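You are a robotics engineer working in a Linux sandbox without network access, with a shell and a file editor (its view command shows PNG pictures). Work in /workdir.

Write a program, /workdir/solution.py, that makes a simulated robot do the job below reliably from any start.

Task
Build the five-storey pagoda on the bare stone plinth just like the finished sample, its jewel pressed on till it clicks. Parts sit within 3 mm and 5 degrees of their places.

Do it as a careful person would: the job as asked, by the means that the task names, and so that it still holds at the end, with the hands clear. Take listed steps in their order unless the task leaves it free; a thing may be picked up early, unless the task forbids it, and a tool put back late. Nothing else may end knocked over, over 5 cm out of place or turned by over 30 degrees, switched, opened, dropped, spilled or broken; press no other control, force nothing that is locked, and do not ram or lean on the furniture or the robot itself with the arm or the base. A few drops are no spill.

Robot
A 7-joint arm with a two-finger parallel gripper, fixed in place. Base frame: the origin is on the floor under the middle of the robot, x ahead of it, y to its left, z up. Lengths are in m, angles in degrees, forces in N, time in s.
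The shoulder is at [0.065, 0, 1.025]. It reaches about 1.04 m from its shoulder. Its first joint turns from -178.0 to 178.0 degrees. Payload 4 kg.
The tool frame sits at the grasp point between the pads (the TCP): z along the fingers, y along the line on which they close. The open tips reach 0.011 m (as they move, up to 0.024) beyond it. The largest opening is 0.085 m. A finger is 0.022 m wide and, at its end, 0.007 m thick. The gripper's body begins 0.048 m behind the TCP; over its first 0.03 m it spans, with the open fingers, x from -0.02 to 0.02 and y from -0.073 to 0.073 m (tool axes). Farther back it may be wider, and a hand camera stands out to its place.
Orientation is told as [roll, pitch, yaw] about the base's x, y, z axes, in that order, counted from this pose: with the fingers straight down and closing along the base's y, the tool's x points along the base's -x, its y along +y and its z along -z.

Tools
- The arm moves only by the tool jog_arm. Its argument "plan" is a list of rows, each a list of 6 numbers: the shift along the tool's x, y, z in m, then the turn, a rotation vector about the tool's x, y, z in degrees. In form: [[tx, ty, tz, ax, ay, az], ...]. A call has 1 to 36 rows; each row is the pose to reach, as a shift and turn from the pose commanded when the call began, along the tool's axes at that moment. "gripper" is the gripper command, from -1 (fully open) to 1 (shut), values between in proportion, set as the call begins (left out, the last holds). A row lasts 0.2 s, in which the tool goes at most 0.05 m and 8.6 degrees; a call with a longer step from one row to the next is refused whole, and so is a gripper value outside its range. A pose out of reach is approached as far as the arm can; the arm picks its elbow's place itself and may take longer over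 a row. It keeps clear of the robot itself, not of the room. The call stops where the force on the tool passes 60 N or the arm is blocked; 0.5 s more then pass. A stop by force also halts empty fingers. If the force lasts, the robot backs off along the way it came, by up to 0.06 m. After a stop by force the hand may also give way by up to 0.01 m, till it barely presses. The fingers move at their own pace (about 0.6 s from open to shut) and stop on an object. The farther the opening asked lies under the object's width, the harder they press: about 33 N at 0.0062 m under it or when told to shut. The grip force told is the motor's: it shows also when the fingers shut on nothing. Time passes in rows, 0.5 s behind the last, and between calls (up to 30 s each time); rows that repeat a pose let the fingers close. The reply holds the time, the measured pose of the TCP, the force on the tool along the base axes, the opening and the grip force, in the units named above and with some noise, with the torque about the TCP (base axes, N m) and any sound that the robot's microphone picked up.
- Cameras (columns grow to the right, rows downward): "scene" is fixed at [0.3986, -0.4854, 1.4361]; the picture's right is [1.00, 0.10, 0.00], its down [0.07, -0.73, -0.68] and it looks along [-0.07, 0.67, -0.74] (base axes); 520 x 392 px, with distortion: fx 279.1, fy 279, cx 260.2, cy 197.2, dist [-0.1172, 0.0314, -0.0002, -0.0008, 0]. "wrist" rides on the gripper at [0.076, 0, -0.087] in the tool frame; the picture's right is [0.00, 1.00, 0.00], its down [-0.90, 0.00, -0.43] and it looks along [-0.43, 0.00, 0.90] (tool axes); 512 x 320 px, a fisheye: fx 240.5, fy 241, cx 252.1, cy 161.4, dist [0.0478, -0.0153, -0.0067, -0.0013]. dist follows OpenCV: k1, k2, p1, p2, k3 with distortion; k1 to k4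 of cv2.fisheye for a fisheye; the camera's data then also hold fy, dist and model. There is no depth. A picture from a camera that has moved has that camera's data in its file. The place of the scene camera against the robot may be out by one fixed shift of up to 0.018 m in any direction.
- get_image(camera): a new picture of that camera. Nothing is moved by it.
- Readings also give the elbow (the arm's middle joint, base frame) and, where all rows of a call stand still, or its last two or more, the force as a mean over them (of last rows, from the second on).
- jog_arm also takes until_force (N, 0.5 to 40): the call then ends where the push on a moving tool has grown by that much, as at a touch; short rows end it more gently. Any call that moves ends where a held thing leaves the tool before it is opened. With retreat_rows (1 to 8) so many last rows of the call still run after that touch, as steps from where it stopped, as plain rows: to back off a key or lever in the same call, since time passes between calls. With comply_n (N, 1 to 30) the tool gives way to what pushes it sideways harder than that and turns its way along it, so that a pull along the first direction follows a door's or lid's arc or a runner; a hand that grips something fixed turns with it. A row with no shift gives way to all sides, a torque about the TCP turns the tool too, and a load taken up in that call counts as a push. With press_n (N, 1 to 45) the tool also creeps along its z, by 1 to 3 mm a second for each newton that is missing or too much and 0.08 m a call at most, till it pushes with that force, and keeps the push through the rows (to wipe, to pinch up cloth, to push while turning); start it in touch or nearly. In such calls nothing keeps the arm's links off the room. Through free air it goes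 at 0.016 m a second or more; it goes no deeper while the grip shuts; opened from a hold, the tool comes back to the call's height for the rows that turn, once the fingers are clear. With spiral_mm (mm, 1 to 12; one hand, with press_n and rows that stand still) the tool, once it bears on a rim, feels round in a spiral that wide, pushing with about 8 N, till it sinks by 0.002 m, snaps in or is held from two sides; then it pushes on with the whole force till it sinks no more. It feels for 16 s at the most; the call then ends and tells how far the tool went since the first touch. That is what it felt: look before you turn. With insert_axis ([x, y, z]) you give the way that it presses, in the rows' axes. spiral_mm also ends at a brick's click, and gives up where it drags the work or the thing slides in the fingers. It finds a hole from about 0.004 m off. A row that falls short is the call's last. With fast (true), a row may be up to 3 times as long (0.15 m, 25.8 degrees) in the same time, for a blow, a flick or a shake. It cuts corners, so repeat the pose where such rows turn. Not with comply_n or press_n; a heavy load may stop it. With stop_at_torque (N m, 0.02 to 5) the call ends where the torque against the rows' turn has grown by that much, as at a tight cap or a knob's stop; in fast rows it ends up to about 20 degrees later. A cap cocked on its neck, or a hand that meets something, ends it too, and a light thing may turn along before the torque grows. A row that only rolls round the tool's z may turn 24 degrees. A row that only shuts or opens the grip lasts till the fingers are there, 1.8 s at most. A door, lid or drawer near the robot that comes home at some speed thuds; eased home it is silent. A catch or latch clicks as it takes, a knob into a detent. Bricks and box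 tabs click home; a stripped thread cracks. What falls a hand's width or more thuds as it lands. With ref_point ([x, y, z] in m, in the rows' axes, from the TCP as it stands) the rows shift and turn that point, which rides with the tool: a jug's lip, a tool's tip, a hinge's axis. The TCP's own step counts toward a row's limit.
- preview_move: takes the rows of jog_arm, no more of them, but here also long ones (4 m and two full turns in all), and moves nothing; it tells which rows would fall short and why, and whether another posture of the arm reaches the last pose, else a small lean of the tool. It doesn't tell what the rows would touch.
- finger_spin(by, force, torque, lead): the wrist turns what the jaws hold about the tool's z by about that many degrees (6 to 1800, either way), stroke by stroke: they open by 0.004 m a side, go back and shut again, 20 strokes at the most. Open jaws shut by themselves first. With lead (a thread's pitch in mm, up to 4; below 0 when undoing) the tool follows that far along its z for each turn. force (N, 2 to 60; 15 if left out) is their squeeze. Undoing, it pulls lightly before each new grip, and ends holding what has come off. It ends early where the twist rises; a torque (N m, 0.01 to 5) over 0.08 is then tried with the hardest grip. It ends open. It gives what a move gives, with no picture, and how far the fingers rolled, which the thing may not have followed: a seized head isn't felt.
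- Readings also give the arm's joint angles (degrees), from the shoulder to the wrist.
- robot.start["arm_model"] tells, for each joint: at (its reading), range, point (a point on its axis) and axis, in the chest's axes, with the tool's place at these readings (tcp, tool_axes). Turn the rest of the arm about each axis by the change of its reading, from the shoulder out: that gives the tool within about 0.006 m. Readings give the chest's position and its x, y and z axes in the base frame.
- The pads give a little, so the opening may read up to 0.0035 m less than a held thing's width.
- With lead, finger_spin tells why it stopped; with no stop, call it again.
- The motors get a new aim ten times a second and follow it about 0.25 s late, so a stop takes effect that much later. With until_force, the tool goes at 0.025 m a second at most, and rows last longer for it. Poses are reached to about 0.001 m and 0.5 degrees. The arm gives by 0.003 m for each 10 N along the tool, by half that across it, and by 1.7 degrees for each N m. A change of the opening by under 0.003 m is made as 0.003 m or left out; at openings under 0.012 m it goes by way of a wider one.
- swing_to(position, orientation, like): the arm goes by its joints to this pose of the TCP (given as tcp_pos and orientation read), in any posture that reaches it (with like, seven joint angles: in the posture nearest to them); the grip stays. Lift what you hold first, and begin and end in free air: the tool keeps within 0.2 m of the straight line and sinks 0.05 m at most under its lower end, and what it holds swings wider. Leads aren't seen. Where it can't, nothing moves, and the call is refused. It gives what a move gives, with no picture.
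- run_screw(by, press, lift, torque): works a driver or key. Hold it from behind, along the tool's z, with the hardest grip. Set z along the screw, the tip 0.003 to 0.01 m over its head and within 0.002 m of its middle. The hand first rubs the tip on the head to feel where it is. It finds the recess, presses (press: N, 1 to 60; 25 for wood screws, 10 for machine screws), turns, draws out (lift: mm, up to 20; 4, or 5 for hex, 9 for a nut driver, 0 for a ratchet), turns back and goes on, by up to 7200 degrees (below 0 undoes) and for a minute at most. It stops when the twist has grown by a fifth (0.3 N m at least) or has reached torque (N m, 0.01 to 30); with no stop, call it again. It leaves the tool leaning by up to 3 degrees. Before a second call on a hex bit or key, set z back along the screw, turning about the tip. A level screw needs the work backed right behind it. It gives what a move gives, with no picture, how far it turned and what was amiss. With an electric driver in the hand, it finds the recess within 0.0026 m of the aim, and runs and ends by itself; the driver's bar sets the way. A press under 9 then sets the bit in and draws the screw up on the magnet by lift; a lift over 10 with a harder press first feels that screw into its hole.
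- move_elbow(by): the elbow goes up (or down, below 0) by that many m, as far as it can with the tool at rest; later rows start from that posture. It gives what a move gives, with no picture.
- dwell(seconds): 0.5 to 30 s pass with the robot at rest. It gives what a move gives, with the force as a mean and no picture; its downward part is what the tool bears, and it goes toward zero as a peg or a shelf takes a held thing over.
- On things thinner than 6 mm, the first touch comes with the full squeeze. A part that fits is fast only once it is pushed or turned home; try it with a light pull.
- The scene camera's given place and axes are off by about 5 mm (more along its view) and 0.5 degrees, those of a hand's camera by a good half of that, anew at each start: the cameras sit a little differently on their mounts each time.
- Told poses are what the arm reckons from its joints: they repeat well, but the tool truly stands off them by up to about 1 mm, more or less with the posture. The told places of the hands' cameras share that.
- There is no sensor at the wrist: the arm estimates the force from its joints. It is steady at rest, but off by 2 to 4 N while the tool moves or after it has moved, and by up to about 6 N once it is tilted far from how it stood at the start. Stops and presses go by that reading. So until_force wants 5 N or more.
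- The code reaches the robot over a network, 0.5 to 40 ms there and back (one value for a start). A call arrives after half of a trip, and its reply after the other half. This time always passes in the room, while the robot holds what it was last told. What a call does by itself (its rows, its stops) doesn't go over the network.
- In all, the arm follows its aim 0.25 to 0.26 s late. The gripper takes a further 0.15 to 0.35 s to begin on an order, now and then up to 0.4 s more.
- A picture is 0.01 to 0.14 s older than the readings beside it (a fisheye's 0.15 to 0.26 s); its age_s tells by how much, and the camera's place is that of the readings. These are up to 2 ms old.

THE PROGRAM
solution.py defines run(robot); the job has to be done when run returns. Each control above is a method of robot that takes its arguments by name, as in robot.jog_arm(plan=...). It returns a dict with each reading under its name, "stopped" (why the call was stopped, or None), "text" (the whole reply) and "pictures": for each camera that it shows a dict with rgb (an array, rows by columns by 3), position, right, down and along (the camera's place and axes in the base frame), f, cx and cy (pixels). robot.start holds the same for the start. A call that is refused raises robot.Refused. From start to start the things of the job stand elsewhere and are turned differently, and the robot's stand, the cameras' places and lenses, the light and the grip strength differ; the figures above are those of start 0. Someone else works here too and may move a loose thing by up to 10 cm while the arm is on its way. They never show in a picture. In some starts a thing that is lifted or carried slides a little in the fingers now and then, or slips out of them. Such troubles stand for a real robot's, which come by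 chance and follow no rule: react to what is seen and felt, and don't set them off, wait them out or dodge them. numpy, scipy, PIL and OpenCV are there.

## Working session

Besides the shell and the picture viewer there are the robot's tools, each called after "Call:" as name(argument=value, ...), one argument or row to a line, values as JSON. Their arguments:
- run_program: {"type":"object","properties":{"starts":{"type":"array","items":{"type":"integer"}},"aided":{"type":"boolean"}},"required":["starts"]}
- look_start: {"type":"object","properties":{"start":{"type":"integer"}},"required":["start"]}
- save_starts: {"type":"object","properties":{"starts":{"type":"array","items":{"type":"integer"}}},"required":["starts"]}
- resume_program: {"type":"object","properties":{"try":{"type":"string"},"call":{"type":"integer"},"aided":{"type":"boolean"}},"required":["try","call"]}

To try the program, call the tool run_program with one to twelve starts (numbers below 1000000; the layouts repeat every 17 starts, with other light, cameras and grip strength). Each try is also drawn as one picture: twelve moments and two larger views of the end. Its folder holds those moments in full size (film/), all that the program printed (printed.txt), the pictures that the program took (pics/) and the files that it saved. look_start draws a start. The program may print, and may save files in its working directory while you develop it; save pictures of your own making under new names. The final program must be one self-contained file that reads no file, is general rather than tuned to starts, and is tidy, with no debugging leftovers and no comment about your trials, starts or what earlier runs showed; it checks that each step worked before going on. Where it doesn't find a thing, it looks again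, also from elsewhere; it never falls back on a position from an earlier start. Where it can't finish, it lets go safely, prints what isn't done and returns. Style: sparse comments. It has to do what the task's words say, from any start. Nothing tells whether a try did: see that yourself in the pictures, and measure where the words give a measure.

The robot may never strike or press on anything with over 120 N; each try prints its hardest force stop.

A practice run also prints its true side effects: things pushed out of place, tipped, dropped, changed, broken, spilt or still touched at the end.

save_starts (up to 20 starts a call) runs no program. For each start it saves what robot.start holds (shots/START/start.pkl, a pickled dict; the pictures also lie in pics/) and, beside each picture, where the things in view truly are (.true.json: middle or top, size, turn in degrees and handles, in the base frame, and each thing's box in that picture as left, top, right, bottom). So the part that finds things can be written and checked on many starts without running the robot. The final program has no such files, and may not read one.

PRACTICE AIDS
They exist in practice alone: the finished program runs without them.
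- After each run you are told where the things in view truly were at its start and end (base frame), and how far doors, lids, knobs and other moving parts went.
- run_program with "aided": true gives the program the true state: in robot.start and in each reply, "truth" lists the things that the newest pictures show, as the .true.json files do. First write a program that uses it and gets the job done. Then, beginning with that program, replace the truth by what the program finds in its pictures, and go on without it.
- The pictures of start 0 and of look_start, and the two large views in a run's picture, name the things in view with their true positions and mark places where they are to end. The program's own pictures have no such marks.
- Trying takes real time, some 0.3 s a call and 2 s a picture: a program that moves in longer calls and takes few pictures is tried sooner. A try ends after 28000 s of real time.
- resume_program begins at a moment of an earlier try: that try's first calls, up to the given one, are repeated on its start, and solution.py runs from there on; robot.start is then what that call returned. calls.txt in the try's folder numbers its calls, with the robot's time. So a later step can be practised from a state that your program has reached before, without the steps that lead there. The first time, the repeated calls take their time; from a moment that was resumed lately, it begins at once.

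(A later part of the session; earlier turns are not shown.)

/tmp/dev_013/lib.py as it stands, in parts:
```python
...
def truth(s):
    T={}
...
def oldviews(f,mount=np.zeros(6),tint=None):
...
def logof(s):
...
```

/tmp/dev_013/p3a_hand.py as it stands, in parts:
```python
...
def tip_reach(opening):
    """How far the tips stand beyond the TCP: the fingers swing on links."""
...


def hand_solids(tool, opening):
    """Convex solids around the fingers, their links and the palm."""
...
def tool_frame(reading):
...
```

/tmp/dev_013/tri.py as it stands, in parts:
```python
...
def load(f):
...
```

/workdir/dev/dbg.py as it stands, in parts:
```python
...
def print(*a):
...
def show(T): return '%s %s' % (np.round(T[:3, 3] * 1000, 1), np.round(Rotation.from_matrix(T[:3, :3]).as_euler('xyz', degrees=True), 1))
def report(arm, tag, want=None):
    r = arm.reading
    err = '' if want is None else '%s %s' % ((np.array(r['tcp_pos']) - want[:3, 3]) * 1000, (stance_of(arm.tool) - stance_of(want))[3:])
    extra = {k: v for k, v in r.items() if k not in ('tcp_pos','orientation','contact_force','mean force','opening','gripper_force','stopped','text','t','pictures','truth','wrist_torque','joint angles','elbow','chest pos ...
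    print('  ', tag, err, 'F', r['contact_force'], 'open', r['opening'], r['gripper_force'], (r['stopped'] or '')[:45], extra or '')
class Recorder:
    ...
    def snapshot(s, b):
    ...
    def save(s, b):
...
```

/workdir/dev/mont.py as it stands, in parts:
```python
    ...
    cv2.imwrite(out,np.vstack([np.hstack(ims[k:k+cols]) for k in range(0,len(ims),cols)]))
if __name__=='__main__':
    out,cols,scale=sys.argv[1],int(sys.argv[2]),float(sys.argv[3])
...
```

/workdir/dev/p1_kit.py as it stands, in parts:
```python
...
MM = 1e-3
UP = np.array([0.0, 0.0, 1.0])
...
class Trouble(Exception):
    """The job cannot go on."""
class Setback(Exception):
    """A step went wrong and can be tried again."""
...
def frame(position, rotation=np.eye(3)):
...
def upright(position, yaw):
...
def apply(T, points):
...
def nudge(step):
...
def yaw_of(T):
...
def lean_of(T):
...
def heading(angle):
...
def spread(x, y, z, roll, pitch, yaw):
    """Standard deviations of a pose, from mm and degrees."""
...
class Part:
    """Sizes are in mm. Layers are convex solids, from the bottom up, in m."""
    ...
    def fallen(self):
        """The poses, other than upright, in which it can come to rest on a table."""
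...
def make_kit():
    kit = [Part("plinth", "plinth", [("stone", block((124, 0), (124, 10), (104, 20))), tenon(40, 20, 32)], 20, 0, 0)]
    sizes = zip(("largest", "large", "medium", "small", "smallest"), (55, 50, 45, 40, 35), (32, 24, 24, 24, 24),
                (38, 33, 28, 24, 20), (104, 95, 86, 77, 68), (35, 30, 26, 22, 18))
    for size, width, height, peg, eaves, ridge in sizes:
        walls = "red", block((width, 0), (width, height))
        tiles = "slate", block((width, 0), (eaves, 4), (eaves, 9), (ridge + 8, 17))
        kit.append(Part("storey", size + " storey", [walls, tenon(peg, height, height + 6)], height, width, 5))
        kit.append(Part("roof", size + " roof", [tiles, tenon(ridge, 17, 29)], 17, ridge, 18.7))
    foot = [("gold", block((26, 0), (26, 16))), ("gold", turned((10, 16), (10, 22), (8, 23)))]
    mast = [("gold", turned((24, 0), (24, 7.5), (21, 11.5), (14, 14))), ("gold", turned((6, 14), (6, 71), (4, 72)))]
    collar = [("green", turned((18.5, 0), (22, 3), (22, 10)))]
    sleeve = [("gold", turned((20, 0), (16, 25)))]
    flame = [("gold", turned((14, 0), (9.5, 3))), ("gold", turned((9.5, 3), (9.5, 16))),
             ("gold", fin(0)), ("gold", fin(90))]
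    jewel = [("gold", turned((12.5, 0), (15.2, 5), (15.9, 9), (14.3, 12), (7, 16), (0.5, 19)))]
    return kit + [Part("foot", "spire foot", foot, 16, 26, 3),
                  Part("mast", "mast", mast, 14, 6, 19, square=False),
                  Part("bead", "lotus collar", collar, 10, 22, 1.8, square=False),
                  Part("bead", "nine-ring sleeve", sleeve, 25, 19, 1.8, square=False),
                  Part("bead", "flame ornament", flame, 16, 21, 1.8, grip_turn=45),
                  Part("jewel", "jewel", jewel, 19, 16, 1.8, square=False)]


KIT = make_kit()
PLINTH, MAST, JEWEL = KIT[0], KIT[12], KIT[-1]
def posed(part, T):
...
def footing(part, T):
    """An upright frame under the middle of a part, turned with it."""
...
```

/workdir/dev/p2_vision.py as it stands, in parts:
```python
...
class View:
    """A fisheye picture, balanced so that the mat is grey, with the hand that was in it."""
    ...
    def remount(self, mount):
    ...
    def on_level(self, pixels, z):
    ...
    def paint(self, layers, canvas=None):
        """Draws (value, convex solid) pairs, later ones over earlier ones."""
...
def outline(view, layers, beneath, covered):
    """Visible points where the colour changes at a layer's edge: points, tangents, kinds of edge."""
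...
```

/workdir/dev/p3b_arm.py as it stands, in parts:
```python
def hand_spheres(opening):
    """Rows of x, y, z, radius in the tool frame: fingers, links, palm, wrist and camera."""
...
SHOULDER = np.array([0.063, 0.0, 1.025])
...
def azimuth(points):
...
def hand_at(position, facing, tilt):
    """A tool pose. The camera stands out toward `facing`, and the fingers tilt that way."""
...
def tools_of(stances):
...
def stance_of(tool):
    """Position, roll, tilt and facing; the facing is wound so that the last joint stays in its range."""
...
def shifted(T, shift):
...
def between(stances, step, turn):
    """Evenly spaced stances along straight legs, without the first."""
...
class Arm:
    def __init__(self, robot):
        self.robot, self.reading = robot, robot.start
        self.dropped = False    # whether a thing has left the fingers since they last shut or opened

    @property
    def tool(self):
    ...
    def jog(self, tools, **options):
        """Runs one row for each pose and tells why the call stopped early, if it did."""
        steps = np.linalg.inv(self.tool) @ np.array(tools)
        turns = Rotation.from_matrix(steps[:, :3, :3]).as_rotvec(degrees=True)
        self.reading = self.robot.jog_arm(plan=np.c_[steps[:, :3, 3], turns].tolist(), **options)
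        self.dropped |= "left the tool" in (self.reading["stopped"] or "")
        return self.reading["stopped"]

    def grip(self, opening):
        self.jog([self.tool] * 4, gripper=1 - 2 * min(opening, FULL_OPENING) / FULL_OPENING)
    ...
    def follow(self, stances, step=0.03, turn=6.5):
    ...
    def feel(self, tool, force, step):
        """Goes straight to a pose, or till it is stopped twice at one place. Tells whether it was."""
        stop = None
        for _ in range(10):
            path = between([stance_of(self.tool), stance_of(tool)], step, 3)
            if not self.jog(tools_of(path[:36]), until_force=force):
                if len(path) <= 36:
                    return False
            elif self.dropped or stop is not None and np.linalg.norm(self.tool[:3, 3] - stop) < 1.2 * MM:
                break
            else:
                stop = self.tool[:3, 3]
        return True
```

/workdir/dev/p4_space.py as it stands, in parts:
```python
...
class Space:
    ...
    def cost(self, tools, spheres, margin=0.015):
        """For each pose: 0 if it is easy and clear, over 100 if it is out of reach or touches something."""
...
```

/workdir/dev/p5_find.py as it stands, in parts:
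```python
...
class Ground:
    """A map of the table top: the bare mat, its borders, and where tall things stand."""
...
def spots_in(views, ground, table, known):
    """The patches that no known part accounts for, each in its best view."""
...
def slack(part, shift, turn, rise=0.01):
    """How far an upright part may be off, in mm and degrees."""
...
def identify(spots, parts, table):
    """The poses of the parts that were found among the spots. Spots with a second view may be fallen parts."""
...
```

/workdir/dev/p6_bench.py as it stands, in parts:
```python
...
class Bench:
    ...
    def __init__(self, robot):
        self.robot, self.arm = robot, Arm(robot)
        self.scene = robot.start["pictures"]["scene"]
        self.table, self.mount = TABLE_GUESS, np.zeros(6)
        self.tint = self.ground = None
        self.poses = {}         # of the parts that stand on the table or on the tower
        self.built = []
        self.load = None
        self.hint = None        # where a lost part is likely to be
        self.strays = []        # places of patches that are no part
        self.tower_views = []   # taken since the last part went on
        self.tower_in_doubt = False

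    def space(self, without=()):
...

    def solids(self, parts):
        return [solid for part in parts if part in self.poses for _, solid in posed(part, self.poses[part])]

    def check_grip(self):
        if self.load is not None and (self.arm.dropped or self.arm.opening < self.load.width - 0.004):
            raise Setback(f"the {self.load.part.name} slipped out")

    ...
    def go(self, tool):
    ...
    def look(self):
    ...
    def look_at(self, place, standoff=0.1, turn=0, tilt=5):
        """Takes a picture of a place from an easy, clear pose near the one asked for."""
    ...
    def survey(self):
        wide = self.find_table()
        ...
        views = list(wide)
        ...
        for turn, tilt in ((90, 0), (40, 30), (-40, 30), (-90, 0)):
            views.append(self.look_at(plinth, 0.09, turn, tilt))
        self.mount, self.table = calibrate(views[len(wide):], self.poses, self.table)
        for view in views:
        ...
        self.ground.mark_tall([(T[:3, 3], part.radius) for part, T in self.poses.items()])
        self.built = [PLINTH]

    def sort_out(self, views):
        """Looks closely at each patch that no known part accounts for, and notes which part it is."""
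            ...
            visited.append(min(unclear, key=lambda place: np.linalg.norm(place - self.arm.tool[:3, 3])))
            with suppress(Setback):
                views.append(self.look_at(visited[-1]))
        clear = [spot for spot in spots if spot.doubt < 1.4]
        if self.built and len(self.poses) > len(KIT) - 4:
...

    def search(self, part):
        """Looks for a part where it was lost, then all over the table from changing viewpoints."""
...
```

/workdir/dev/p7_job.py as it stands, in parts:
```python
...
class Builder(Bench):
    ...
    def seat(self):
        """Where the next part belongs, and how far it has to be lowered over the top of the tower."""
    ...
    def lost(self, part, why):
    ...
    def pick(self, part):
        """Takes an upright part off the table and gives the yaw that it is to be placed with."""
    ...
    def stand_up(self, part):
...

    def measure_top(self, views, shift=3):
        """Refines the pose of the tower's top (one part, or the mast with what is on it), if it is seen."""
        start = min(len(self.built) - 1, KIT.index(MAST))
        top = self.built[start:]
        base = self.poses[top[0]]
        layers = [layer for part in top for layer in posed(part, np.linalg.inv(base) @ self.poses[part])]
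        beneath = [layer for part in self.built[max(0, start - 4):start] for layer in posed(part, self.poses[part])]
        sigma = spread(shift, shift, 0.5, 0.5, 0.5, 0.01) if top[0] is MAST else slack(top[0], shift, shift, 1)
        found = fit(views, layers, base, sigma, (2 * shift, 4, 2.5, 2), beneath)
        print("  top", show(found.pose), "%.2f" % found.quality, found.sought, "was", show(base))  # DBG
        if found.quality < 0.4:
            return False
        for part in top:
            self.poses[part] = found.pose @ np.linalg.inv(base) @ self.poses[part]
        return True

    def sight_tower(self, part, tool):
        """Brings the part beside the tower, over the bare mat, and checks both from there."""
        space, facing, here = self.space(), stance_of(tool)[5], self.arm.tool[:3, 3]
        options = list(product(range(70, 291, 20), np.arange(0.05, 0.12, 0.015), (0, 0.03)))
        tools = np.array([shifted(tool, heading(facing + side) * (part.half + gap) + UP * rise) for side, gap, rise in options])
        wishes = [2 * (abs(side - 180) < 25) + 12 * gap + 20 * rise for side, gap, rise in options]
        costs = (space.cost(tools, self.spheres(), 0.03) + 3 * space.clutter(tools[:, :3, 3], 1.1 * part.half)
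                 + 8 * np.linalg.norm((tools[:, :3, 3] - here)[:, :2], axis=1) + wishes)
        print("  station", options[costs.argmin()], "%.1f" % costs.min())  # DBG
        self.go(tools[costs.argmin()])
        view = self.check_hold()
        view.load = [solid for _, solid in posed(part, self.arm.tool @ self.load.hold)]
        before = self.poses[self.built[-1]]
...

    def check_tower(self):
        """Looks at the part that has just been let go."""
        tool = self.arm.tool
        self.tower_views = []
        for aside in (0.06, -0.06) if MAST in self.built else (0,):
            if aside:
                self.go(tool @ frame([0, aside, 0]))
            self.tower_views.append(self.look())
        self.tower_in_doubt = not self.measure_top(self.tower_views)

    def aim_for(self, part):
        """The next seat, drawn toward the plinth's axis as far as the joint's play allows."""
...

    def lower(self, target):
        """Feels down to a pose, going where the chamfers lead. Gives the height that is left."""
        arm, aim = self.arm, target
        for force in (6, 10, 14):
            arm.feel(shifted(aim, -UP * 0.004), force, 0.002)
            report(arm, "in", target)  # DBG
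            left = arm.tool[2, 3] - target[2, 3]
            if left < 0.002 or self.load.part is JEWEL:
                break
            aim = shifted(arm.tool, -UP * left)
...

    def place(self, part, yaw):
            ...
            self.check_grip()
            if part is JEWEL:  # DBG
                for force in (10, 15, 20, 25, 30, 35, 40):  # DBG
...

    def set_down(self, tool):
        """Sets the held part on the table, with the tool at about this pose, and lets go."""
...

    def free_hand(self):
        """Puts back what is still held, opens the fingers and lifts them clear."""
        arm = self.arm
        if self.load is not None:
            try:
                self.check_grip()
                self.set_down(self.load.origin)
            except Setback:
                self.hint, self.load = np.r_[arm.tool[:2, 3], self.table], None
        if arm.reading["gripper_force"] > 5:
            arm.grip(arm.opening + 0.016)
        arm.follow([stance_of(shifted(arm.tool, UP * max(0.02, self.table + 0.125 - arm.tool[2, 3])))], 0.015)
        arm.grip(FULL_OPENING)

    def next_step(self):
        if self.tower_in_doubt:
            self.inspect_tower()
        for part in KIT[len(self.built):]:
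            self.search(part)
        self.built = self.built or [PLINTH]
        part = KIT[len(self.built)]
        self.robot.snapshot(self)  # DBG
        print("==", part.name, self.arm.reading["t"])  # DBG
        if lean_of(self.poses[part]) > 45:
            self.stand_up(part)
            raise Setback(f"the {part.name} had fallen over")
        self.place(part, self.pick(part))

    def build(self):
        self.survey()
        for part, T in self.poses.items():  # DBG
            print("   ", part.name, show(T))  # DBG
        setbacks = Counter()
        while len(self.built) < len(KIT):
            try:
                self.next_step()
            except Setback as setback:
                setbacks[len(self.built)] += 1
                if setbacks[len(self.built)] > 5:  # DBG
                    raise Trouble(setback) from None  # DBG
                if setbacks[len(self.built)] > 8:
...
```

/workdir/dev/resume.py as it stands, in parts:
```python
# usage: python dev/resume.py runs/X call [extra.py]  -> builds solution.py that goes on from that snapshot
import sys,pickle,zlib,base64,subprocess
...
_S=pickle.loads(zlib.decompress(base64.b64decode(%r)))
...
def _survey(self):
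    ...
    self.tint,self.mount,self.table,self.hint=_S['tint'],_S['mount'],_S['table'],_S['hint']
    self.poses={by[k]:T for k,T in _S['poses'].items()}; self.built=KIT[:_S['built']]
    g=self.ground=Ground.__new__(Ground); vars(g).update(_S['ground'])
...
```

```bash
cd /workdir && python - <<'EOF'
import re
def sub(f,a,b,n=1):
    s=open(f).read(); assert s.count(a)>=1,(f,a); open(f,'w').write(s.replace(a,b,n))
sub('dev/p1_kit.py','Part("bead", "flame ornament", flame, 16, 21','Part("bead", "flame ornament", flame, 17, 21')
sub('dev/p3b_arm.py','''        self.dropped = False    # whether a thing has left the fingers since they last shut or opened
''','''        self.dropped = False    # whether a thing has left the fingers since they last shut or opened
        self.clicked = False
''')
sub('dev/p3b_arm.py','''        return self.reading["stopped"]

    def grip''','''        self.clicked |= any(sound in str(self.reading.get("heard")) for sound in ("snap", "click"))
        return self.reading["stopped"]

    def grip''')
sub('dev/p3b_arm.py','''            if not self.jog(tools_of(path[:36]), until_force=force):
                if len(path) <= 36:
                    return False
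            elif self.dropped or stop is not None and np.linalg.norm(self.tool[:3, 3] - stop) < 1.2 * MM:
                break
            else:
                stop = self.tool[:3, 3]
        return True
''','''            if not self.jog(tools_of(path[:36]), until_force=force):
                if len(path) <= 36:
                    return False
            elif self.dropped or self.clicked or stop is not None and np.linalg.norm(self.tool[:3, 3] - stop) < 1.2 * MM:
                break
            else:
                stop = self.tool[:3, 3]
        return True

    def press(self, forces):
        """Pushes straight down from a touch, harder each time, till something clicks."""
        touch = self.tool
        for force in forces:
            if not self.clicked and not self.dropped and (touch - self.tool)[2, 3] < 0.003:
                path = between([stance_of(self.tool), stance_of(shifted(touch, -UP * (0.003 + 0.0003 * force)))], 0.0007, 3)
                self.jog(tools_of(path[:36]), until_force=force)
                report(self, "press %d" % force, touch)  # DBG
''')
s=open('dev/p7_job.py').read()
a=s.index('    def measure_top'); b=s.index('    def sight_tower')
s=s[:a]+'''    def measure_top(self, views, shift=3):
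        """Refines the pose of the tower's top (one part, or the mast with what is on it), if it is seen."""
        start = min(len(self.built) - 1, KIT.index(MAST))
        top = self.built[start:]
        base = self.poses[top[0]]
        layers = [layer for part in top for layer in posed(part, np.linalg.inv(base) @ self.poses[part])]
        beneath = self.layers(self.built[max(0, start - 4):start])
        sigma = spread(shift, shift, 0.5, 0.5, 0.5, 0.01) if top[0] is MAST else slack(top[0], shift, shift, 1)
        found = fit(views, layers, base, sigma, (2 * shift, 4, 2.5, 2), beneath)
        print("  top", show(found.pose), "%.2f" % found.quality, found.sought, "was", show(base))  # DBG
        if found.quality < 0.4:
            return False
        for part in top:
            self.poses[part] = found.pose @ np.linalg.inv(base) @ self.poses[part]
        return True

    def top_is_there(self, views, shift=3):
        """Whether the last part shows in its place. One on the mast has to show by its own outline."""
        if not self.measure_top(views, shift):
            return False
        top = self.built[-1]
        if top.kind not in ("bead", "jewel"):
            return True
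        own = fit(views, top.layers, self.poses[top], slack(top, 1, 5, 1), (3, 2.5, 2), self.layers(self.built[-8:-1]))
        print("  own", show(own.pose), "%.2f" % own.quality, own.sought)  # DBG
        return own.quality > 0.3

'''+s[b:]
a=s.index('    def check_tower'); b=s.index('    def aim_for')
s=s[:a]+'''    def check_tower(self):
        """Looks at the part that has just been let go."""
        tool = self.arm.tool
        self.tower_views = []
        for aside in (0.08, -0.08) if MAST in self.built else (0,):
            if aside:
                self.go(tool @ frame([-0.01, aside, 0]))
            self.tower_views.append(self.look())
        self.tower_in_doubt = not self.top_is_there(self.tower_views)

'''+s[b:]
s=s.replace('''            if left < 0.002 or self.load.part is JEWEL:
                break''','''            if left < (0.003 if self.load.part is JEWEL else 0.002) or arm.clicked or arm.dropped:
                break''')
a=s.index('            if part is JEWEL:  # DBG'); b=s.index('    def set_down')
s=s[:a]+'''            if part is JEWEL and left < 0.004:
                arm.press((9, 12, 15))
                break
            if left < 0.0028 or arm.clicked:
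                break
            arm.follow([stance_of(shifted(arm.tool, UP * (depth + 0.015)))], 0.01)
        else:
            raise Setback(f"the {part.name} did not go on")
        self.count_as_built()
        arm.grip(part.grip + 0.016)
        arm.follow([stance_of(shifted(arm.tool, UP * (max(depth, part.height) + 0.025)))], 0.012)
        arm.grip(FULL_OPENING)
        self.check_tower()

    def count_as_built(self):
        """Takes the load for the tower's new top, till a look shows otherwise."""
        part, T = self.load.part, self.arm.tool @ self.load.hold
        self.poses[part] = upright(self.seat()[0][:3, 3], yaw_of(T))
        self.built.append(part)
        self.load, self.tower_in_doubt = None, True

    def press_jewel(self):
        """Presses with the shut fingers on a jewel that sits on the mast but has not clicked."""
        arm, peak = self.arm, apply(self.poses[JEWEL], UP * JEWEL.height)
        tools = [hand_at(peak, azimuth(peak), tilt) @ frame([0, 0, -tip_reach(0)]) for tilt in range(0, 50, 4)]
        costs = self.space(self.built).cost([shifted(tool, UP * 0.02) for tool in tools], hand_spheres(0))
        tool = tools[np.argmin(costs + np.arange(len(tools)) / 4)]
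        self.go(shifted(tool, UP * 0.025))
        arm.grip(0)
        if arm.feel(shifted(tool, -UP * 0.004), 6, 0.001):
            arm.press((9, 13, 18, 24, 31, 40))
        arm.follow([stance_of(shifted(tool, UP * 0.025))], 0.01)
        arm.grip(FULL_OPENING)
        self.check_tower()
        if not arm.clicked:
            raise Setback("the jewel did not click")

    def inspect_tower(self):
        """Looks at the tower's top from both sides. A top part that is gone is struck off."""
        top = self.built[-1]
        place = apply(self.poses[top], UP * top.height)
        self.tower_views = views = [self.look_at(place, 0.05, turn, 0) for turn in (-50, 50)]
        self.tower_in_doubt = False
        if self.top_is_there(views, shift=5):
            return
        self.built.pop()
        if self.built and not self.measure_top(views):
            self.built.append(top)
            raise Trouble("the tower is not as it was built")
        raise self.lost(top, "is not in its place")

'''+s[b:]
a=s.index('    def free_hand')
s=s[:a]+'''    def free_hand(self):
        """Puts back what is still held, opens the fingers and lifts them clear."""
        arm = self.arm
        for _ in range(3):
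            if self.holding():
                with suppress(Setback):
                    self.set_down(self.load.origin)
        if self.holding():
            arm.feel(shifted(arm.tool, UP * (self.table - arm.tool[2, 3])), 6, 0.005)
        if self.load is not None:
            off_seat = (arm.tool @ self.load.hold - self.seat()[0])[:2, 3]
            if np.linalg.norm(off_seat) < 0.015:
                self.count_as_built()
            self.hint, self.load = np.r_[arm.tool[:2, 3], self.table], None
        if arm.reading["gripper_force"] > 5:
            arm.grip(arm.opening + 0.016)
        arm.follow([stance_of(shifted(arm.tool, UP * max(0.02, self.table + 0.125 - arm.tool[2, 3])))], 0.015)
        arm.grip(FULL_OPENING)

    def next_step(self):
        if not self.surveyed:
            self.survey()
            for part, T in self.poses.items():  # DBG
                print("   ", part.name, show(T))  # DBG
        elif self.tower_in_doubt:
            self.inspect_tower()
        elif JEWEL in self.built:
            self.press_jewel()
        else:
            for part in KIT[len(self.built):]:
                self.search(part)
            self.built = self.built or [PLINTH]
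            part = KIT[len(self.built)]
            self.robot.snapshot(self)  # DBG
            print("==", part.name, self.arm.reading["t"])  # DBG
            if lean_of(self.poses[part]) > 45:
                self.stand_up(part)
                raise Setback(f"the {part.name} had fallen over")
            self.place(part, self.pick(part))

    def still_to_do(self):
        jobs = [f"put on the {part.name}" for part in KIT[max(len(self.built), 1):]]
        return jobs + ["press the jewel home"] * (not self.arm.clicked) + ["check the tower's top"] * self.tower_in_doubt

    def build(self):
        setbacks = Counter()
        while self.still_to_do():
            try:
                self.next_step()
            except Setback as setback:
                setbacks[len(self.built)] += 1
                if setbacks[len(self.built)] > 8:
                    raise Trouble(setback) from None
                print(f"Trying again: {setback}.")
                self.free_hand()

    def withdraw(self):
        """Lets go and takes the hand up and back toward the robot."""
        self.free_hand()
        if self.ground is not None:
            facing = azimuth(self.arm.tool[:3, 3])
            self.go(hand_at(SHOULDER + heading(facing) * 0.4 + UP * 0.12, facing, 25))


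def run(robot):
    robot = Recorder(robot)  # DBG
    builder = Builder(robot)
    try:
        builder.build()
    except (Trouble, robot.Refused) as trouble:
        print(f"Stopped: {trouble}.")
    except Exception:  # DBG
        import traceback; print("E" + traceback.format_exc())  # DBG
    with suppress(Setback, robot.Refused):
        builder.withdraw()
    left = builder.still_to_do()
    print("Not done: " + ", ".join(left) + "." if left else "The pagoda is built and its jewel has clicked home.")
    robot.save(builder)  # DBG
'''
open('dev/p7_job.py','w').write(s)
sub('dev/p6_bench.py','''    def solids(self, parts):
        return [solid for part in parts if part in self.poses for _, solid in posed(part, self.poses[part])]

    def check_grip(self):
        if self.load is not None and (self.arm.dropped or self.arm.opening < self.load.width - 0.004):
''','''    def layers(self, parts):
        return [layer for part in parts if part in self.poses for layer in posed(part, self.poses[part])]

    def solids(self, parts):
        return [solid for _, solid in self.layers(parts)]

    def holding(self):
        return self.load is not None and not self.arm.dropped and self.arm.opening > self.load.width - 0.004

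    def check_grip(self):
        if self.load is not None and not self.holding():
''')
sub('dev/p6_bench.py','''        self.tint = self.ground = None
''','''        self.tint = self.ground = None
        self.surveyed = False
''')
sub('dev/p6_bench.py','''        self.built = [PLINTH]

''','''        self.built, self.surveyed = [PLINTH], True

''')
sub('dev/p6_bench.py','''            views.append(self.look_at(plinth, 0.09, turn, tilt))
''','''            with suppress(Setback):
                views.append(self.look_at(plinth, 0.09, turn, tilt))
''')
sub('dev/resume.py',"self.built=KIT[:_S['built']]","self.built=KIT[:_S['built']]; self.surveyed=True")
sub('dev/p7_job.py','''        """Feels down to a pose, going where the chamfers lead. Gives the height that is left."""
        arm, aim = self.arm, target
''','''        """Feels down to a pose, going where the chamfers lead. Gives the height that is left."""
        arm, aim = self.arm, target
        arm.clicked = False
''')
EOF
python dev/build.py; grep -n "clicked" dev/p*.py
```

```text
1569 lines
dev/p3b_arm.py:76:        self.clicked = False
dev/p3b_arm.py:92:        self.clicked |= any(sound in str(self.reading.get("heard")) for sound in ("snap", "click"))
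dev/p3b_arm.py:134:            elif self.dropped or self.clicked or stop is not None and np.linalg.norm(self.tool[:3, 3] - stop) < 1.2 * MM:
dev/p3b_arm.py:144:            if not self.clicked and not self.dropped and (touch - self.tool)[2, 3] < 0.003:
dev/p7_job.py:242:        arm.clicked = False
dev/p7_job.py:247:            if left < (0.003 if self.load.part is JEWEL else 0.002) or arm.clicked or arm.dropped:
dev/p7_job.py:272:            if left < 0.0028 or arm.clicked:
dev/p7_job.py:291:        """Presses with the shut fingers on a jewel that sits on the mast but has not clicked."""
dev/p7_job.py:303:        if not arm.clicked:
dev/p7_job.py:370:        return jobs + ["press the jewel home"] * (not self.arm.clicked) + ["check the tower's top"] * self.tower_in_doubt
dev/p7_job.py:404:    print("Not done: " + ", ".join(left) + "." if left else "The pagoda is built and its jewel has clicked home.")
```

Call:
run_program(
  starts=[1,2,3],
)

```text
start 1: the program ran to its end; ended at 67 s after 36 calls; force stops 0; side effects: none; picture: runs/021_start1/film.png
truly, at the start (base frame, m): pagoda plinth middle [0.507, 0.462, 0.746], turned -46.0 degrees; largest storey middle [0.371, 0.433, 0.749], turned -26.0 degrees; largest roof middle [0.411, 0.559, 0.744], turned -43.0 degrees; large storey middle [0.701, 0.306, 0.745], turned 158.0 degrees; large roof middle [0.794, 0.233, 0.744], turned -38.0 degrees; medium storey middle [0.594, 0.249, 0.745], turned -95.0 degrees; medium roof middle [0.198, 0.716, 0.744], turned -123.0 degrees; small storey middle [0.214, 0.563, 0.745], turned 99.0 degrees; small roof middle [0.28, 0.629, 0.744], turned -56.0 degrees; smallest storey middle [0.141, 0.642, 0.745], turned -17.0 degrees; smallest roof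 middle [0.887, 0.16, 0.744], turned -141.0 degrees; square spire foot middle [0.727, 0.159, 0.741], turned 123.0 degrees; spire mast middle [0.633, 0.332, 0.766], turned 100.0 degrees; lotus collar middle [0.457, 0.372, 0.735], turned 135.0 degrees; nine-ring sleeve middle [0.51, 0.29, 0.742], turned -102.0 degrees; flame ornament middle [0.27, 0.53, 0.738], turned 173.0 degrees
truly, at the end (base frame, m): pagoda plinth middle [0.507, 0.462, 0.746], turned -46.0 degrees; largest storey middle [0.371, 0.433, 0.749], turned -26.0 degrees; largest roof middle [0.411, 0.559, 0.744], turned -43.0 degrees; large storey middle [0.701, 0.306, 0.745], turned 158.0 degrees; large roof middle [0.794, 0.233, 0.744], turned -38.0 degrees; medium storey middle [0.594, 0.249, 0.745], turned -95.0 degrees; medium roof middle [0.198, 0.716, 0.744], turned -123.0 degrees; small storey middle [0.214, 0.563, 0.745], turned 99.0 degrees; small roof middle [0.28, 0.629, 0.744], turned -56.0 degrees; smallest storey middle [0.141, 0.642, 0.745], turned -17.0 degrees; smallest roof middle [0.887, 0.16, 0.744], turned -141.0 degrees; square spire foot middle [0.727, 0.159, 0.741], turned 123.0 degrees; spire mast middle [0.633, 0.332, 0.766], turned 100.0 degrees; lotus collar middle [0.457, 0.372, 0.735], turned 135.0 degrees; nine-ring sleeve middle [0.51, 0.29, 0.742], turned -102.0 degrees; flame ornament middle [0.27, 0.53, 0.738], turned 173.0 degrees
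ETraceback (most recent call last):
  File "solution.py", line 1517, in run
    builder.build()
    ~~~~~~~~~~~~~^^
  File "solution.py", line 1497, in build
    self.next_step()
    ~~~~~~~~~~~~~~^^
  File "solution.py", line 1470, in next_step
    self.survey()
    ~~~~~~~~~~~^^
  File "solution.py", line 1046, in survey
    self.sort_out(views)
    ~~~~~~~~~~~~~^^^^^^^
  File "solution.py", line 1079, in sort_out
    found = identify(clear, [part for part in KIT if part not in self.poses], self.table)
  File "solution.py", line 891, in identify
    matches = [[max((match(spot, part, table, rest) for rest in [np.eye(4)] + part.fallen() * bool(spot.other_views)),
                ~~~^^^^^^^^^^^^^^^^^^^^^^^^^^^^^^^^^^^^^^^^^^^^^^^^^^^^^^^^^^^^^^^^^^^^^^^^^^^^^^^^^^^^^^^^^^^^^^^^^^^
                    key=lambda result: result[0]) for part in parts] for spot in spots]
                    ^^^^^^^^^^^^^^^^^^^^^^^^^^^^^
  File "solution.py", line 891, in <genexpr>
    matches = [[max((match(spot, part, table, rest) for rest in [np.eye(4)] + part.fallen() * bool(spot.other_views)),
                     ~~~~~^^^^^^^^^^^^^^^^^^^^^^^^^
  File "solution.py", line 878, in match
    for yaw in [best] + [best + 180] * on_side]
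                        ~~~~~~~~~~~~~^~~~~~~~~
TypeError: can't multiply sequence by non-int of type 'numpy.bool'

Not done: put on the largest storey, put on the largest roof, put on the large storey, put on the large roof, put on the medium storey, put on the medium roof, put on the small storey, put on the small roof, put on the smallest storey, put on the smallest roof, put on the spire foot, put on the mast, put on the lotus collar, put on the nine-ring sleeve, put on the flame ornament, put on the jewel, press the jewel home.

start 2: the program ran to its end; ended at 66 s after 36 calls; force stops 0; side effects: none; picture: runs/021_start2/film.png
truly, at the start (base frame, m): pagoda plinth middle [0.465, 0.318, 0.746], turned -47.0 degrees; largest storey middle [0.243, 0.365, 0.749], turned -41.0 degrees; largest roof middle [0.382, 0.443, 0.744], turned -33.0 degrees; large storey middle [0.747, -0.071, 0.745], turned -38.0 degrees; large roof middle [0.566, 0.166, 0.744], turned -71.0 degrees; medium storey middle [0.674, -0.108, 0.745], turned -11.0 degrees; medium roof middle [0.145, 0.622, 0.744], turned 118.0 degrees; small storey middle [0.071, 0.508, 0.745], turned 130.0 degrees; small roof middle [0.264, 0.54, 0.744], turned -30.0 degrees; smallest storey middle [0.189, 0.473, 0.745], turned -12.0 degrees; smallest roof middle [0.753, 0.054, 0.744], turned 55.0 degrees; square spire foot middle [0.462, 0.113, 0.741], turned 156.0 degrees; spire mast middle [0.592, -0.036, 0.766], turned -90.0 degrees; lotus collar middle [0.393, 0.231, 0.735], turned -48.0 degrees; nine-ring sleeve middle [0.537, 0.031, 0.742], turned -159.0 degrees; flame ornament middle [0.305, 0.284, 0.738], turned -133.0 degrees
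truly, at the end (base frame, m): pagoda plinth middle [0.465, 0.318, 0.746], turned -47.0 degrees; largest storey middle [0.243, 0.365, 0.749], turned -41.0 degrees; largest roof middle [0.382, 0.443, 0.744], turned -33.0 degrees; large storey middle [0.747, -0.071, 0.745], turned -38.0 degrees; large roof middle [0.566, 0.166, 0.744], turned -71.0 degrees; medium storey middle [0.674, -0.108, 0.745], turned -11.0 degrees; medium roof middle [0.145, 0.622, 0.744], turned 118.0 degrees; small storey middle [0.071, 0.508, 0.745], turned 130.0 degrees; small roof middle [0.264, 0.54, 0.744], turned -30.0 degrees; smallest storey middle [0.189, 0.473, 0.745], turned -12.0 degrees; smallest roof middle [0.753, 0.054, 0.744], turned 55.0 degrees; square spire foot middle [0.462, 0.113, 0.741], turned 156.0 degrees; spire mast middle [0.592, -0.036, 0.766], turned -90.0 degrees; lotus collar middle [0.393, 0.231, 0.735], turned -48.0 degrees; nine-ring sleeve middle [0.537, 0.031, 0.742], turned -159.0 degrees; flame ornament middle [0.305, 0.284, 0.738], turned -133.0 degrees
ETraceback (most recent call last):
  File "solution.py", line 1517, in run
    builder.build()
    ~~~~~~~~~~~~~^^
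  File "solution.py", line 1497, in build
    self.next_step()
    ~~~~~~~~~~~~~~^^
  File "solution.py", line 1470, in next_step
    self.survey()
    ~~~~~~~~~~~^^
  File "solution.py", line 1046, in survey
    self.sort_out(views)
    ~~~~~~~~~~~~~^^^^^^^
  File "solution.py", line 1079, in sort_out
    found = identify(clear, [part for part in KIT if part not in self.poses], self.table)
  File "solution.py", line 891, in identify
    matches = [[max((match(spot, part, table, rest) for rest in [np.eye(4)] + part.fallen() * bool(spot.other_views)),
                ~~~^^^^^^^^^^^^^^^^^^^^^^^^^^^^^^^^^^^^^^^^^^^^^^^^^^^^^^^^^^^^^^^^^^^^^^^^^^^^^^^^^^^^^^^^^^^^^^^^^^^
                    key=lambda result: result[0]) for part in parts] for spot in spots]
                    ^^^^^^^^^^^^^^^^^^^^^^^^^^^^^
  File "solution.py", line 891, in <genexpr>
    matches = [[max((match(spot, part, table, rest) for rest in [np.eye(4)] + part.fallen() * bool(spot.other_views)),
                     ~~~~~^^^^^^^^^^^^^^^^^^^^^^^^^
  File "solution.py", line 878, in match
    for yaw in [best] + [best + 180] * on_side]
                        ~~~~~~~~~~~~~^~~~~~~~~
TypeError: can't multiply sequence by non-int of type 'numpy.bool'

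Not done: put on the largest storey, put on the largest roof, put on the large storey, put on the large roof, put on the medium storey, put on the medium roof, put on the small storey, put on the small roof, put on the smallest storey, put on the smallest roof, put on the spire foot, put on the mast, put on the lotus collar, put on the nine-ring sleeve, put on the flame ornament, put on the jewel, press the jewel home.

start 3: the program ran to its end; ended at 67 s after 36 calls; force stops 0; side effects: none; picture: runs/021_start3/film.png
truly, at the start (base frame, m): pagoda plinth middle [0.556, -0.044, 0.746], turned -93.0 degrees; largest storey middle [0.481, 0.109, 0.749], turned -106.0 degrees; largest roof middle [0.633, 0.102, 0.744], turned 5.0 degrees; large storey middle [0.446, -0.267, 0.745], turned 175.0 degrees; large roof middle [0.559, -0.186, 0.744], turned -175.0 degrees; medium storey middle [0.496, -0.501, 0.745], turned -96.0 degrees; medium roof middle [0.488, 0.465, 0.744], turned 26.0 degrees; small storey middle [0.41, -0.079, 0.745], turned -19.0 degrees; small roof middle [0.52, 0.253, 0.744], turned -57.0 degrees; smallest storey middle [0.396, 0.439, 0.745], turned 180.0 degrees; smallest roof middle [0.543, -0.326, 0.744], turned -47.0 degrees; square spire foot middle [0.419, -0.327, 0.741], turned 151.0 degrees; spire mast middle [0.436, -0.205, 0.766], turned -29.0 degrees; lotus collar middle [0.412, -0.147, 0.735], turned 149.0 degrees; nine-ring sleeve middle [0.384, -0.01, 0.742], turned -34.0 degrees; flame ornament middle [0.511, 0.338, 0.738], turned -49.0 degrees
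truly, at the end (base frame, m): pagoda plinth middle [0.556, -0.044, 0.746], turned -93.0 degrees; largest storey middle [0.481, 0.109, 0.749], turned -106.0 degrees; largest roof middle [0.633, 0.102, 0.744], turned 5.0 degrees; large storey middle [0.446, -0.267, 0.745], turned 175.0 degrees; large roof middle [0.559, -0.186, 0.744], turned -175.0 degrees; medium storey middle [0.496, -0.501, 0.745], turned -96.0 degrees; medium roof middle [0.488, 0.465, 0.744], turned 26.0 degrees; small storey middle [0.41, -0.079, 0.745], turned -19.0 degrees; small roof middle [0.52, 0.253, 0.744], turned -57.0 degrees; smallest storey middle [0.396, 0.439, 0.745], turned 180.0 degrees; smallest roof middle [0.543, -0.326, 0.744], turned -47.0 degrees; square spire foot middle [0.419, -0.327, 0.741], turned 151.0 degrees; spire mast middle [0.436, -0.205, 0.766], turned -29.0 degrees; lotus collar middle [0.412, -0.147, 0.735], turned 149.0 degrees; nine-ring sleeve middle [0.384, -0.01, 0.742], turned -34.0 degrees; flame ornament middle [0.511, 0.338, 0.738], turned -49.0 degrees
ETraceback (most recent call last):
  File "solution.py", line 1517, in run
    builder.build()
    ~~~~~~~~~~~~~^^
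  File "solution.py", line 1497, in build
    self.next_step()
    ~~~~~~~~~~~~~~^^
  File "solution.py", line 1470, in next_step
    self.survey()
    ~~~~~~~~~~~^^
  File "solution.py", line 1046, in survey
    self.sort_out(views)
    ~~~~~~~~~~~~~^^^^^^^
  File "solution.py", line 1079, in sort_out
    found = identify(clear, [part for part in KIT if part not in self.poses], self.table)
  File "solution.py", line 891, in identify
    matches = [[max((match(spot, part, table, rest) for rest in [np.eye(4)] + part.fallen() * bool(spot.other_views)),
                ~~~^^^^^^^^^^^^^^^^^^^^^^^^^^^^^^^^^^^^^^^^^^^^^^^^^^^^^^^^^^^^^^^^^^^^^^^^^^^^^^^^^^^^^^^^^^^^^^^^^^^
                    key=lambda result: result[0]) for part in parts] for spot in spots]
                    ^^^^^^^^^^^^^^^^^^^^^^^^^^^^^
  File "solution.py", line 891, in <genexpr>
    matches = [[max((match(spot, part, table, rest) for rest in [np.eye(4)] + part.fallen() * bool(spot.other_views)),
                     ~~~~~^^^^^^^^^^^^^^^^^^^^^^^^^
  File "solution.py", line 878, in match
    for yaw in [best] + [best + 180] * on_side]
                        ~~~~~~~~~~~~~^~~~~~~~~
TypeError: can't multiply sequence by non-int of type 'numpy.bool'

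Not done: put on the largest storey, put on the largest roof, put on the large storey, put on the large roof, put on the medium storey, put on the medium roof, put on the small storey, put on the small roof, put on the smallest storey, put on the smallest roof, put on the spire foot, put on the mast, put on the lotus collar, put on the nine-ring sleeve, put on the flame ornament, put on the jewel, press the jewel home.
```

```bash
cd /workdir && cat dev/fake.py; cat dev/t2.py; ls runs/021_start1 runs/021_start1/pics | head -30
```

```text
class G:
    def distance(s,c,t): return np.ones(c.shape[:-1])
    def on_mat(s,p): return np.ones(len(p),bool)
AL={'pagoda plinth':'plinth','square spire foot':'spire foot','spire mast':'mast','spire jewel':'jewel'}
def fake(self):
    self.tint=np.array([0.93,1,1.075],np.float32); self.mount=np.array([-0.89,-0.16,0.54,-3.13,-3.45,-1.98])*1e-3; self.table=0.7284
    self.arm.unwind(hand_at(SHOULDER + heading(88) * 0.45 + UP * 0.03, 88, 25)); self.ground=G()
    T={AL.get(t['name'],t['name']):t for t in self.robot.start['truth']}
    T.setdefault('jewel',dict(centre=[0.341,0.442],yaw=0))
    self.poses={p:upright([*T[p.name]['centre'][:2],self.table],T[p.name]['yaw']) for p in KIT}; self.built=[PLINTH]
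import sys; sys.path.insert(0,'dev')
from lib import *
ims=[]
for s in map(int,sys.argv[1:]):
    t0=time.time()
    V=[v for t,v in oldviews(logof(s))]
    G=Ground(V,0.73); t1=time.time()
    S=spots_in(V,G,0.73,[]); t2=time.time()
    T=truth(s)
    print('== start',s,'facing %.1f near %.3f'%(G.facing,G.near),G.ends,len(S))
    for sp in S:
        M=[(match(sp,p,0.73),p) for p in KIT]; M.sort(key=lambda m:-m[0][0])
        (sc,P),p=M[0]
        tn=min(T,key=lambda n:np.hypot(*(np.array(T[n]['centre'][:2])-P[:2,3]))); e=np.hypot(*(np.array(T[tn]['centre'][:2])-P[:2,3]))
        if e>0.02: tn='?'
        bad=tn!=p.name and not(tn=='?' and p.name not in T)
        if bad or sc<0.7 or sc-M[1][0][0]<0.1 or e>0.005 and tn!='?' or sp.doubt>1: print('  ','BAD' if bad else '   ',tn,'|',p.name,'%.2f'%sc,'|',M[1][1].name,'%.2f'%M[1][0][0],'err %.1f doubt %.2f'%(e*1000,sp.doubt),sp.place,sp.mask.sum(),sp.colour,V.index(sp.view))
    F=identify(S,KIT,0.73)
    print('  missing',[p.name for p in KIT if p not in F],'wrong',[p.name for p in F if p.name in T and np.hypot(*(np.array(T[p.name]['centre'][:2])-F[p][:2,3]))>0.006],'t %.1f %.1f %.1f'%(t1-t0,t2-t1,time.time()-t2))
    G.mark_tall([(P[:3,3],p.radius) for p,P in F.items()])
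    im=np.zeros(G.bare.shape+(3,),np.uint8); im[G.seen]=40; im[G.inset(G.cells)>0]+=40; im[G.bare]=(200,120,60); im[G.room<0]=(0,0,255)
    for p,P in F.items(): cv2.circle(im,tuple(int(x) for x in ((P[:2,3]+1.2)/0.005)[::-1]),int(p.radius/0.005),(0,255,0),1)
    ims.append(im[200:,120:][::-1,::-1])
mont(ims,'/tmp/m%s.png'%sys.argv[1],3,1)
runs/021_start1:
calls.txt
film
film.png
log.pkl
pics
printed.txt
snaps.pkl
solution.py
state.pkl
trace.txt

runs/021_start1/pics:
000_scene.json
000_scene.png
000_wrist.json
000_wrist.png
006_wrist.json
006_wrist.png
009_wrist.json
009_wrist.png
011_wrist.json
011_wrist.png
014_wrist.json
014_wrist.png
016_wrist.json
016_wrist.png
019_wrist.json
019_wrist.png
021_wrist.json
```

```bash
cd /workdir && sed -i 's/for yaw in \[best\] + \[best + 180\] \* on_side\]/for yaw in ((best, best + 180) if on_side else (best,))]/' dev/p5_find.py && cat > dev/sim.py <<'EOF'
# A crude offline stand-in for the robot: flat-shaded pictures, sticky fingers, chance drops. For control flow only.
import sys,os; sys.path.insert(0,os.path.dirname(os.path.abspath(__file__)))
import lib
from lib import *
exec(compile(open(lib.H+'/dbg.py').read(),'dbg.py','exec'),vars(lib))
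RGB=dict(wood=(215,190,140),gold=(170,120,30),red=(170,45,30),green=(50,130,100),slate=(62,64,68),stone=(175,175,175),paper=(225,225,222),hand=(25,25,25))
class Refused(Exception): pass
class Sim:
    Refused=Refused
    def __init__(s,start,seed=0,slip=0.0,moves=0.0,events=None):
        s.rng=np.random.default_rng(seed); s.slip=slip; s.moves=moves; s.events=events or {}
        st=pickle.load(open(f'{lib.H}/../shots/{start}/start.pkl','rb')); s.pic0=st['pictures']['wrist']
        s.tool=tool_frame(st); s.opening=0.085; s.force=0; s.t=0; s.held=None; s.clicked=False; s.notes=[]
        w=s.pic0; s.cam=np.linalg.inv(s.tool)@frame(w['position'],np.array([w[a] for a in('right','down','along')]).T)
        f=f'/tmp/simg{start}.pkl'
        if not os.path.exists(f):
            V=[v for t,v in oldviews(logof(start))]; G=Ground(V,0.73); P=identify(spots_in(V,G,0.73,[]),KIT,0.73)
            pickle.dump((G.facing,G.near,G.ends,{p.name:T for p,T in P.items()}),open(f,'wb'))
        s.facing,s.near,s.ends,P=pickle.load(open(f,'rb')); s.out,s.across=heading(s.facing),heading(s.facing+90)
        T=truth(start)
        s.poses={p:upright([*T[p.name]['centre'][:2],0.73],T[p.name]['yaw']) if p.name in T else P[p.name] for p in KIT}
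        s.tower=[PLINTH]
        depth=max(T[:3,3]@s.out+p.radius for p,T in s.poses.items())+0.04; mid=s.ends.mean()
        s.paper=[np.array([s.out*d+s.across*(mid+a)+UP*(0.73+z) for d in(depth,depth+0.2) for a in (a0,a1) for z in(0,0.2)]) for a0,a1 in((-0.45,-0.08),(0.08,0.45))]
        s.rays=None; s.start=dict(s.reply(),pictures=dict(scene=st['pictures']['scene']))
    def reply(s,stopped=None,heard=None):
        e=Rotation.from_matrix(s.tool[:3,:3]@FINGERS_DOWN).as_euler('xyz',degrees=True)
        r={'t':round(s.t,1),'tcp_pos':s.tool[:3,3].round(4).tolist(),'orientation':e.round(1).tolist(),'opening':round(s.opening,4),'gripper_force':s.force,'contact_force':[0,0,0],'joint angles':[],'stopped':stopped,'text':''}
        if heard: r['heard']=heard
        return r
    def get_image(s,camera):
        C=s.tool@s.cam; p=dict(s.pic0,position=C[:3,3],right=C[:3,0],down=C[:3,1],along=C[:3,2])
        v=View.__new__(View); v.size=np.array([512,320]); v.told=C; v.focus=np.array([p['f'],p['fy']])*2; v.middle=np.array([p['cx'],p['cy']])*2+0.5; v.dist=np.array(p['dist']); v.remount(np.zeros(6))
        v.colour=np.zeros((640,1024)); v.focus/=2; v.middle=(v.middle-0.5)/2
        g=v.on_level(v.pixels,0.73); v.focus=v.focus*2; v.middle=v.middle*2+0.5
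        d,a=g@s.out-s.near,g@s.across
        mat=(d>0)&(d<0.8)&(a>s.ends[0])&(a<s.ends[1])
        im=cv2.resize(np.where(mat[...,None],(140,140,140),(150,150,110)).astype(np.uint8),(1024,640))
        things=[[('paper',b)] for b in s.paper]+[[l for q in s.tower for l in posed(q,s.poses[q])]]+[posed(q,T) for q,T in s.poses.items() if q not in s.tower]
        things.sort(key=lambda L:-np.linalg.norm(L[0][1].mean(0)-v.eye)-(L[0][0]=='paper'))
        L=[l for L in things for l in L if (((l[1]-v.eye)@C[:3,2])>0.01).all()]+[('hand',h) for h in hand_solids(s.tool,s.opening)]
        lab=v.paint([(1+list(RGB).index(m),b) for m,b in L],np.zeros((640,1024),np.uint8))
        im[lab>0]=np.array(list(RGB.values()))[lab[lab>0]-1]
        p['rgb']=cv2.GaussianBlur(cv2.resize(im,(512,320),interpolation=cv2.INTER_AREA),(0,0),0.5)
        return dict(pictures=dict(wrist=p))
    def swing_to(s,position,orientation,like):
        s.tool=tool_frame(dict(tcp_pos=position,orientation=orientation)); return s.reply()
    def low(s,part,T): return min(b[:,2].min() for _,b in posed(part,T))
    def support(s,part,T):
        top=s.tower[-1]; seat=apply(s.poses[top],UP*top.rise); off=np.linalg.norm((T[:3,3]-seat)[:2])
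        if off<0.0025 and KIT.index(part)==len(s.tower): return seat[2],True
        if off<0.02: return max(b[:,2].max() for q in s.tower for _,b in posed(q,s.poses[q])),False
        return 0.73,False
    def free(s,part,xy):
        d,a=np.r_[xy,0]@s.out-s.near,np.r_[xy,0]@s.across
        return 0.04<d<0.26 and s.ends[0]+0.04<a<s.ends[1]-0.04 and all(np.linalg.norm(footing(q,T)[:2,3]-xy)>q.radius+max(part.radius,part.height/2)+0.005 for q,T in s.poses.items() if q is not part)
    def throw(s,part,rest,size):
        xy=s.poses[part][:2,3]
        for k in range(3000):
            to=xy+s.rng.normal(size=2)*size*(1+k/100)
            if s.free(part,to): break
        s.poses[part]=upright([*to,0.73],s.rng.uniform(0,360))@rest
        s.notes.append('t %.0f %s -> %s lean %.0f'%(s.t,part.name,to.round(3),lean_of(rest)))
    def release(s,fall):
        part=s.held[0]; s.held=None; T=s.poses[part]; z,seated=s.support(part,T); gap=s.low(part,T)-z
        if seated and lean_of(T)<5: s.poses[part]=upright([*T[:2,3],z],yaw_of(T)); s.tower.append(part); return
        if fall or z>0.731:
            if not fall: s.notes.append('BAD release of %s'%part.name)
            rests=[np.eye(4)]+part.fallen(); return s.throw(part,rests[s.rng.integers(len(rests))],0.015)
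        if gap>0.004: s.notes.append('BAD drop %.0f mm of %s'%(gap*1000,part.name))
        up=T[2,:3]; rests=[np.eye(4)]+part.fallen()
        if 45<lean_of(T)<135: base=footing(part,T); base[2,3]=0.73; s.poses[part]=base@part.fallen()[0]
        elif lean_of(T)<45: s.poses[part]=upright([*T[:2,3],0.73],yaw_of(T))
        else: s.poses[part]=upright([*T[:2,3],0.73],yaw_of(T))@part.fallen()[-1]
        s.notes.append('t %.0f set down %s lean %.0f gap %.1f'%(s.t,part.name,lean_of(T),gap*1000))
    def shut(s):
        inv=np.linalg.inv(s.tool); s.force=33
        for part,T in s.poses.items():
            for _,b in posed(part,inv@T)[::-1 if part.kind=='roof' or part is MAST and lean_of(T)<45 else 1]:
                lo,hi=b.min(0),b.max(0)
                if lo[0]<0.011 and hi[0]>-0.011 and lo[2]<0.023 and hi[2]>-0.012 and abs(lo[1]+hi[1])/2<0.012 and hi[1]-lo[1]<s.opening+0.003:
                    H=inv@T; H[1,3]-=(lo[1]+hi[1])/2; s.held=part,H; s.opening=part.grip if lean_of(T)<45 else 2*part.half
                    if part in s.tower: s.tower.remove(part)
                    ev=s.events.get(part.name)
                    s.slip_at=s.t+(ev.pop(0) if ev else s.rng.uniform(1,12) if s.rng.random()<s.slip else 1e9); return
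        s.opening=0
    def jog_arm(s,plan,gripper=None,until_force=None):
        plan=np.array(plan); d=np.diff(np.r_[np.zeros((1,6)),plan],axis=0)
        if not 1<=len(plan)<=36 or np.linalg.norm(d[:,:3],axis=1).max()>0.05 or gripper is not None and abs(gripper)>1: raise Refused('step')
        if gripper is not None:
            want=(1-gripper)/2*0.085
            if want<1e-4: s.held or s.shut()
            else:
                if s.held: s.release(False)
                s.opening,s.force=want,0
        T0=s.tool; stop=heard=None
        if s.held is None and len(plan)>12 and s.rng.random()<s.moves:
            loose=[q for q in KIT[1:] if q not in s.tower and lean_of(s.poses[q])<5 and np.linalg.norm(s.poses[q][:3,3]-s.tool[:3,3])>0.15]+[PLINTH]*(len(s.tower)==1)
            if loose: s.throw(loose[0 if s.rng.random()<0.6 else s.rng.integers(len(loose))],np.eye(4),0.04)
        for row in plan:
            new=T0@nudge(np.r_[row[:3],np.radians(row[3:])]); s.t+=0.2
            if Rotation.from_matrix((np.linalg.inv(s.tool)@new)[:3,:3]).magnitude()>np.radians(8.6): raise Refused('turn')
            s.tool=new
            tips=apply(s.tool,np.array([(x,0,tip_reach(s.opening)) for x in(-0.011,0.011)])); sink=0.73-tips[:,2].min()
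            if s.held:
                part=s.held[0]; T=s.tool@s.held[1]; z,seated=s.support(part,T); sink=max(sink,z-s.low(part,T))
                if seated and part is JEWEL and sink>0 and (until_force or 99)>=s.events.get('click',8) and not s.clicked: s.clicked,heard=True,'snap'
            elif JEWEL in s.tower and s.opening==0:
                sink=s.poses[JEWEL][2,3]+JEWEL.height-tips[:,2].mean()
                if sink>0 and (until_force or 99)>=s.events.get('click',8) and not s.clicked: s.clicked,heard=True,'snap'
            if sink>0.0008:
                s.tool=shifted(s.tool,UP*sink); stop='force'
                if until_force is None: s.notes.append('BAD hit t %.0f'%s.t)
            if s.held:
                s.poses[s.held[0]]=s.tool@s.held[1]
                if s.t>s.slip_at: s.release(True); s.opening=0; stop='the thing left the tool'
            if stop: break
        s.t+=0.5
        return s.reply(stop,heard)
if __name__=='__main__':
    import tempfile
    start,seed=int(sys.argv[1]),int(sys.argv[2]); slip,moves=map(float,sys.argv[3:5]); ev=eval(sys.argv[5]) if len(sys.argv)>5 else {}
    d=f'/tmp/sim/{start}_{seed}'; os.makedirs(d,exist_ok=True); os.chdir(d)
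    s=Sim(start,seed,slip,moves,ev); t0=time.time(); lib.run(s)
    print('\n'.join('   '+n for n in s.notes)); off=[np.linalg.norm((s.poses[q]-s.poses[PLINTH])[:2,3]) for q in s.tower]
    print('RESULT',start,seed,'tower',len(s.tower),'clicked',s.clicked,'off %.1f'%(max(off)*1000),'t %.0f real %.0f'%(s.t,time.time()-t0))
EOF
OMP_NUM_THREADS=1 timeout 560 python dev/sim.py 1 0 0 0 2>&1 | tail -20
```

```text
calib [-0.05  0.18  0.1   0.72  0.39  0.16  0.3 ] rms 0.1630056368019882 58 sway 0.04292045535634929
The pagoda is built and its jewel has clicked home.

RESULT 1 0 tower 17 clicked True off 0.8 t 552 real 29
```

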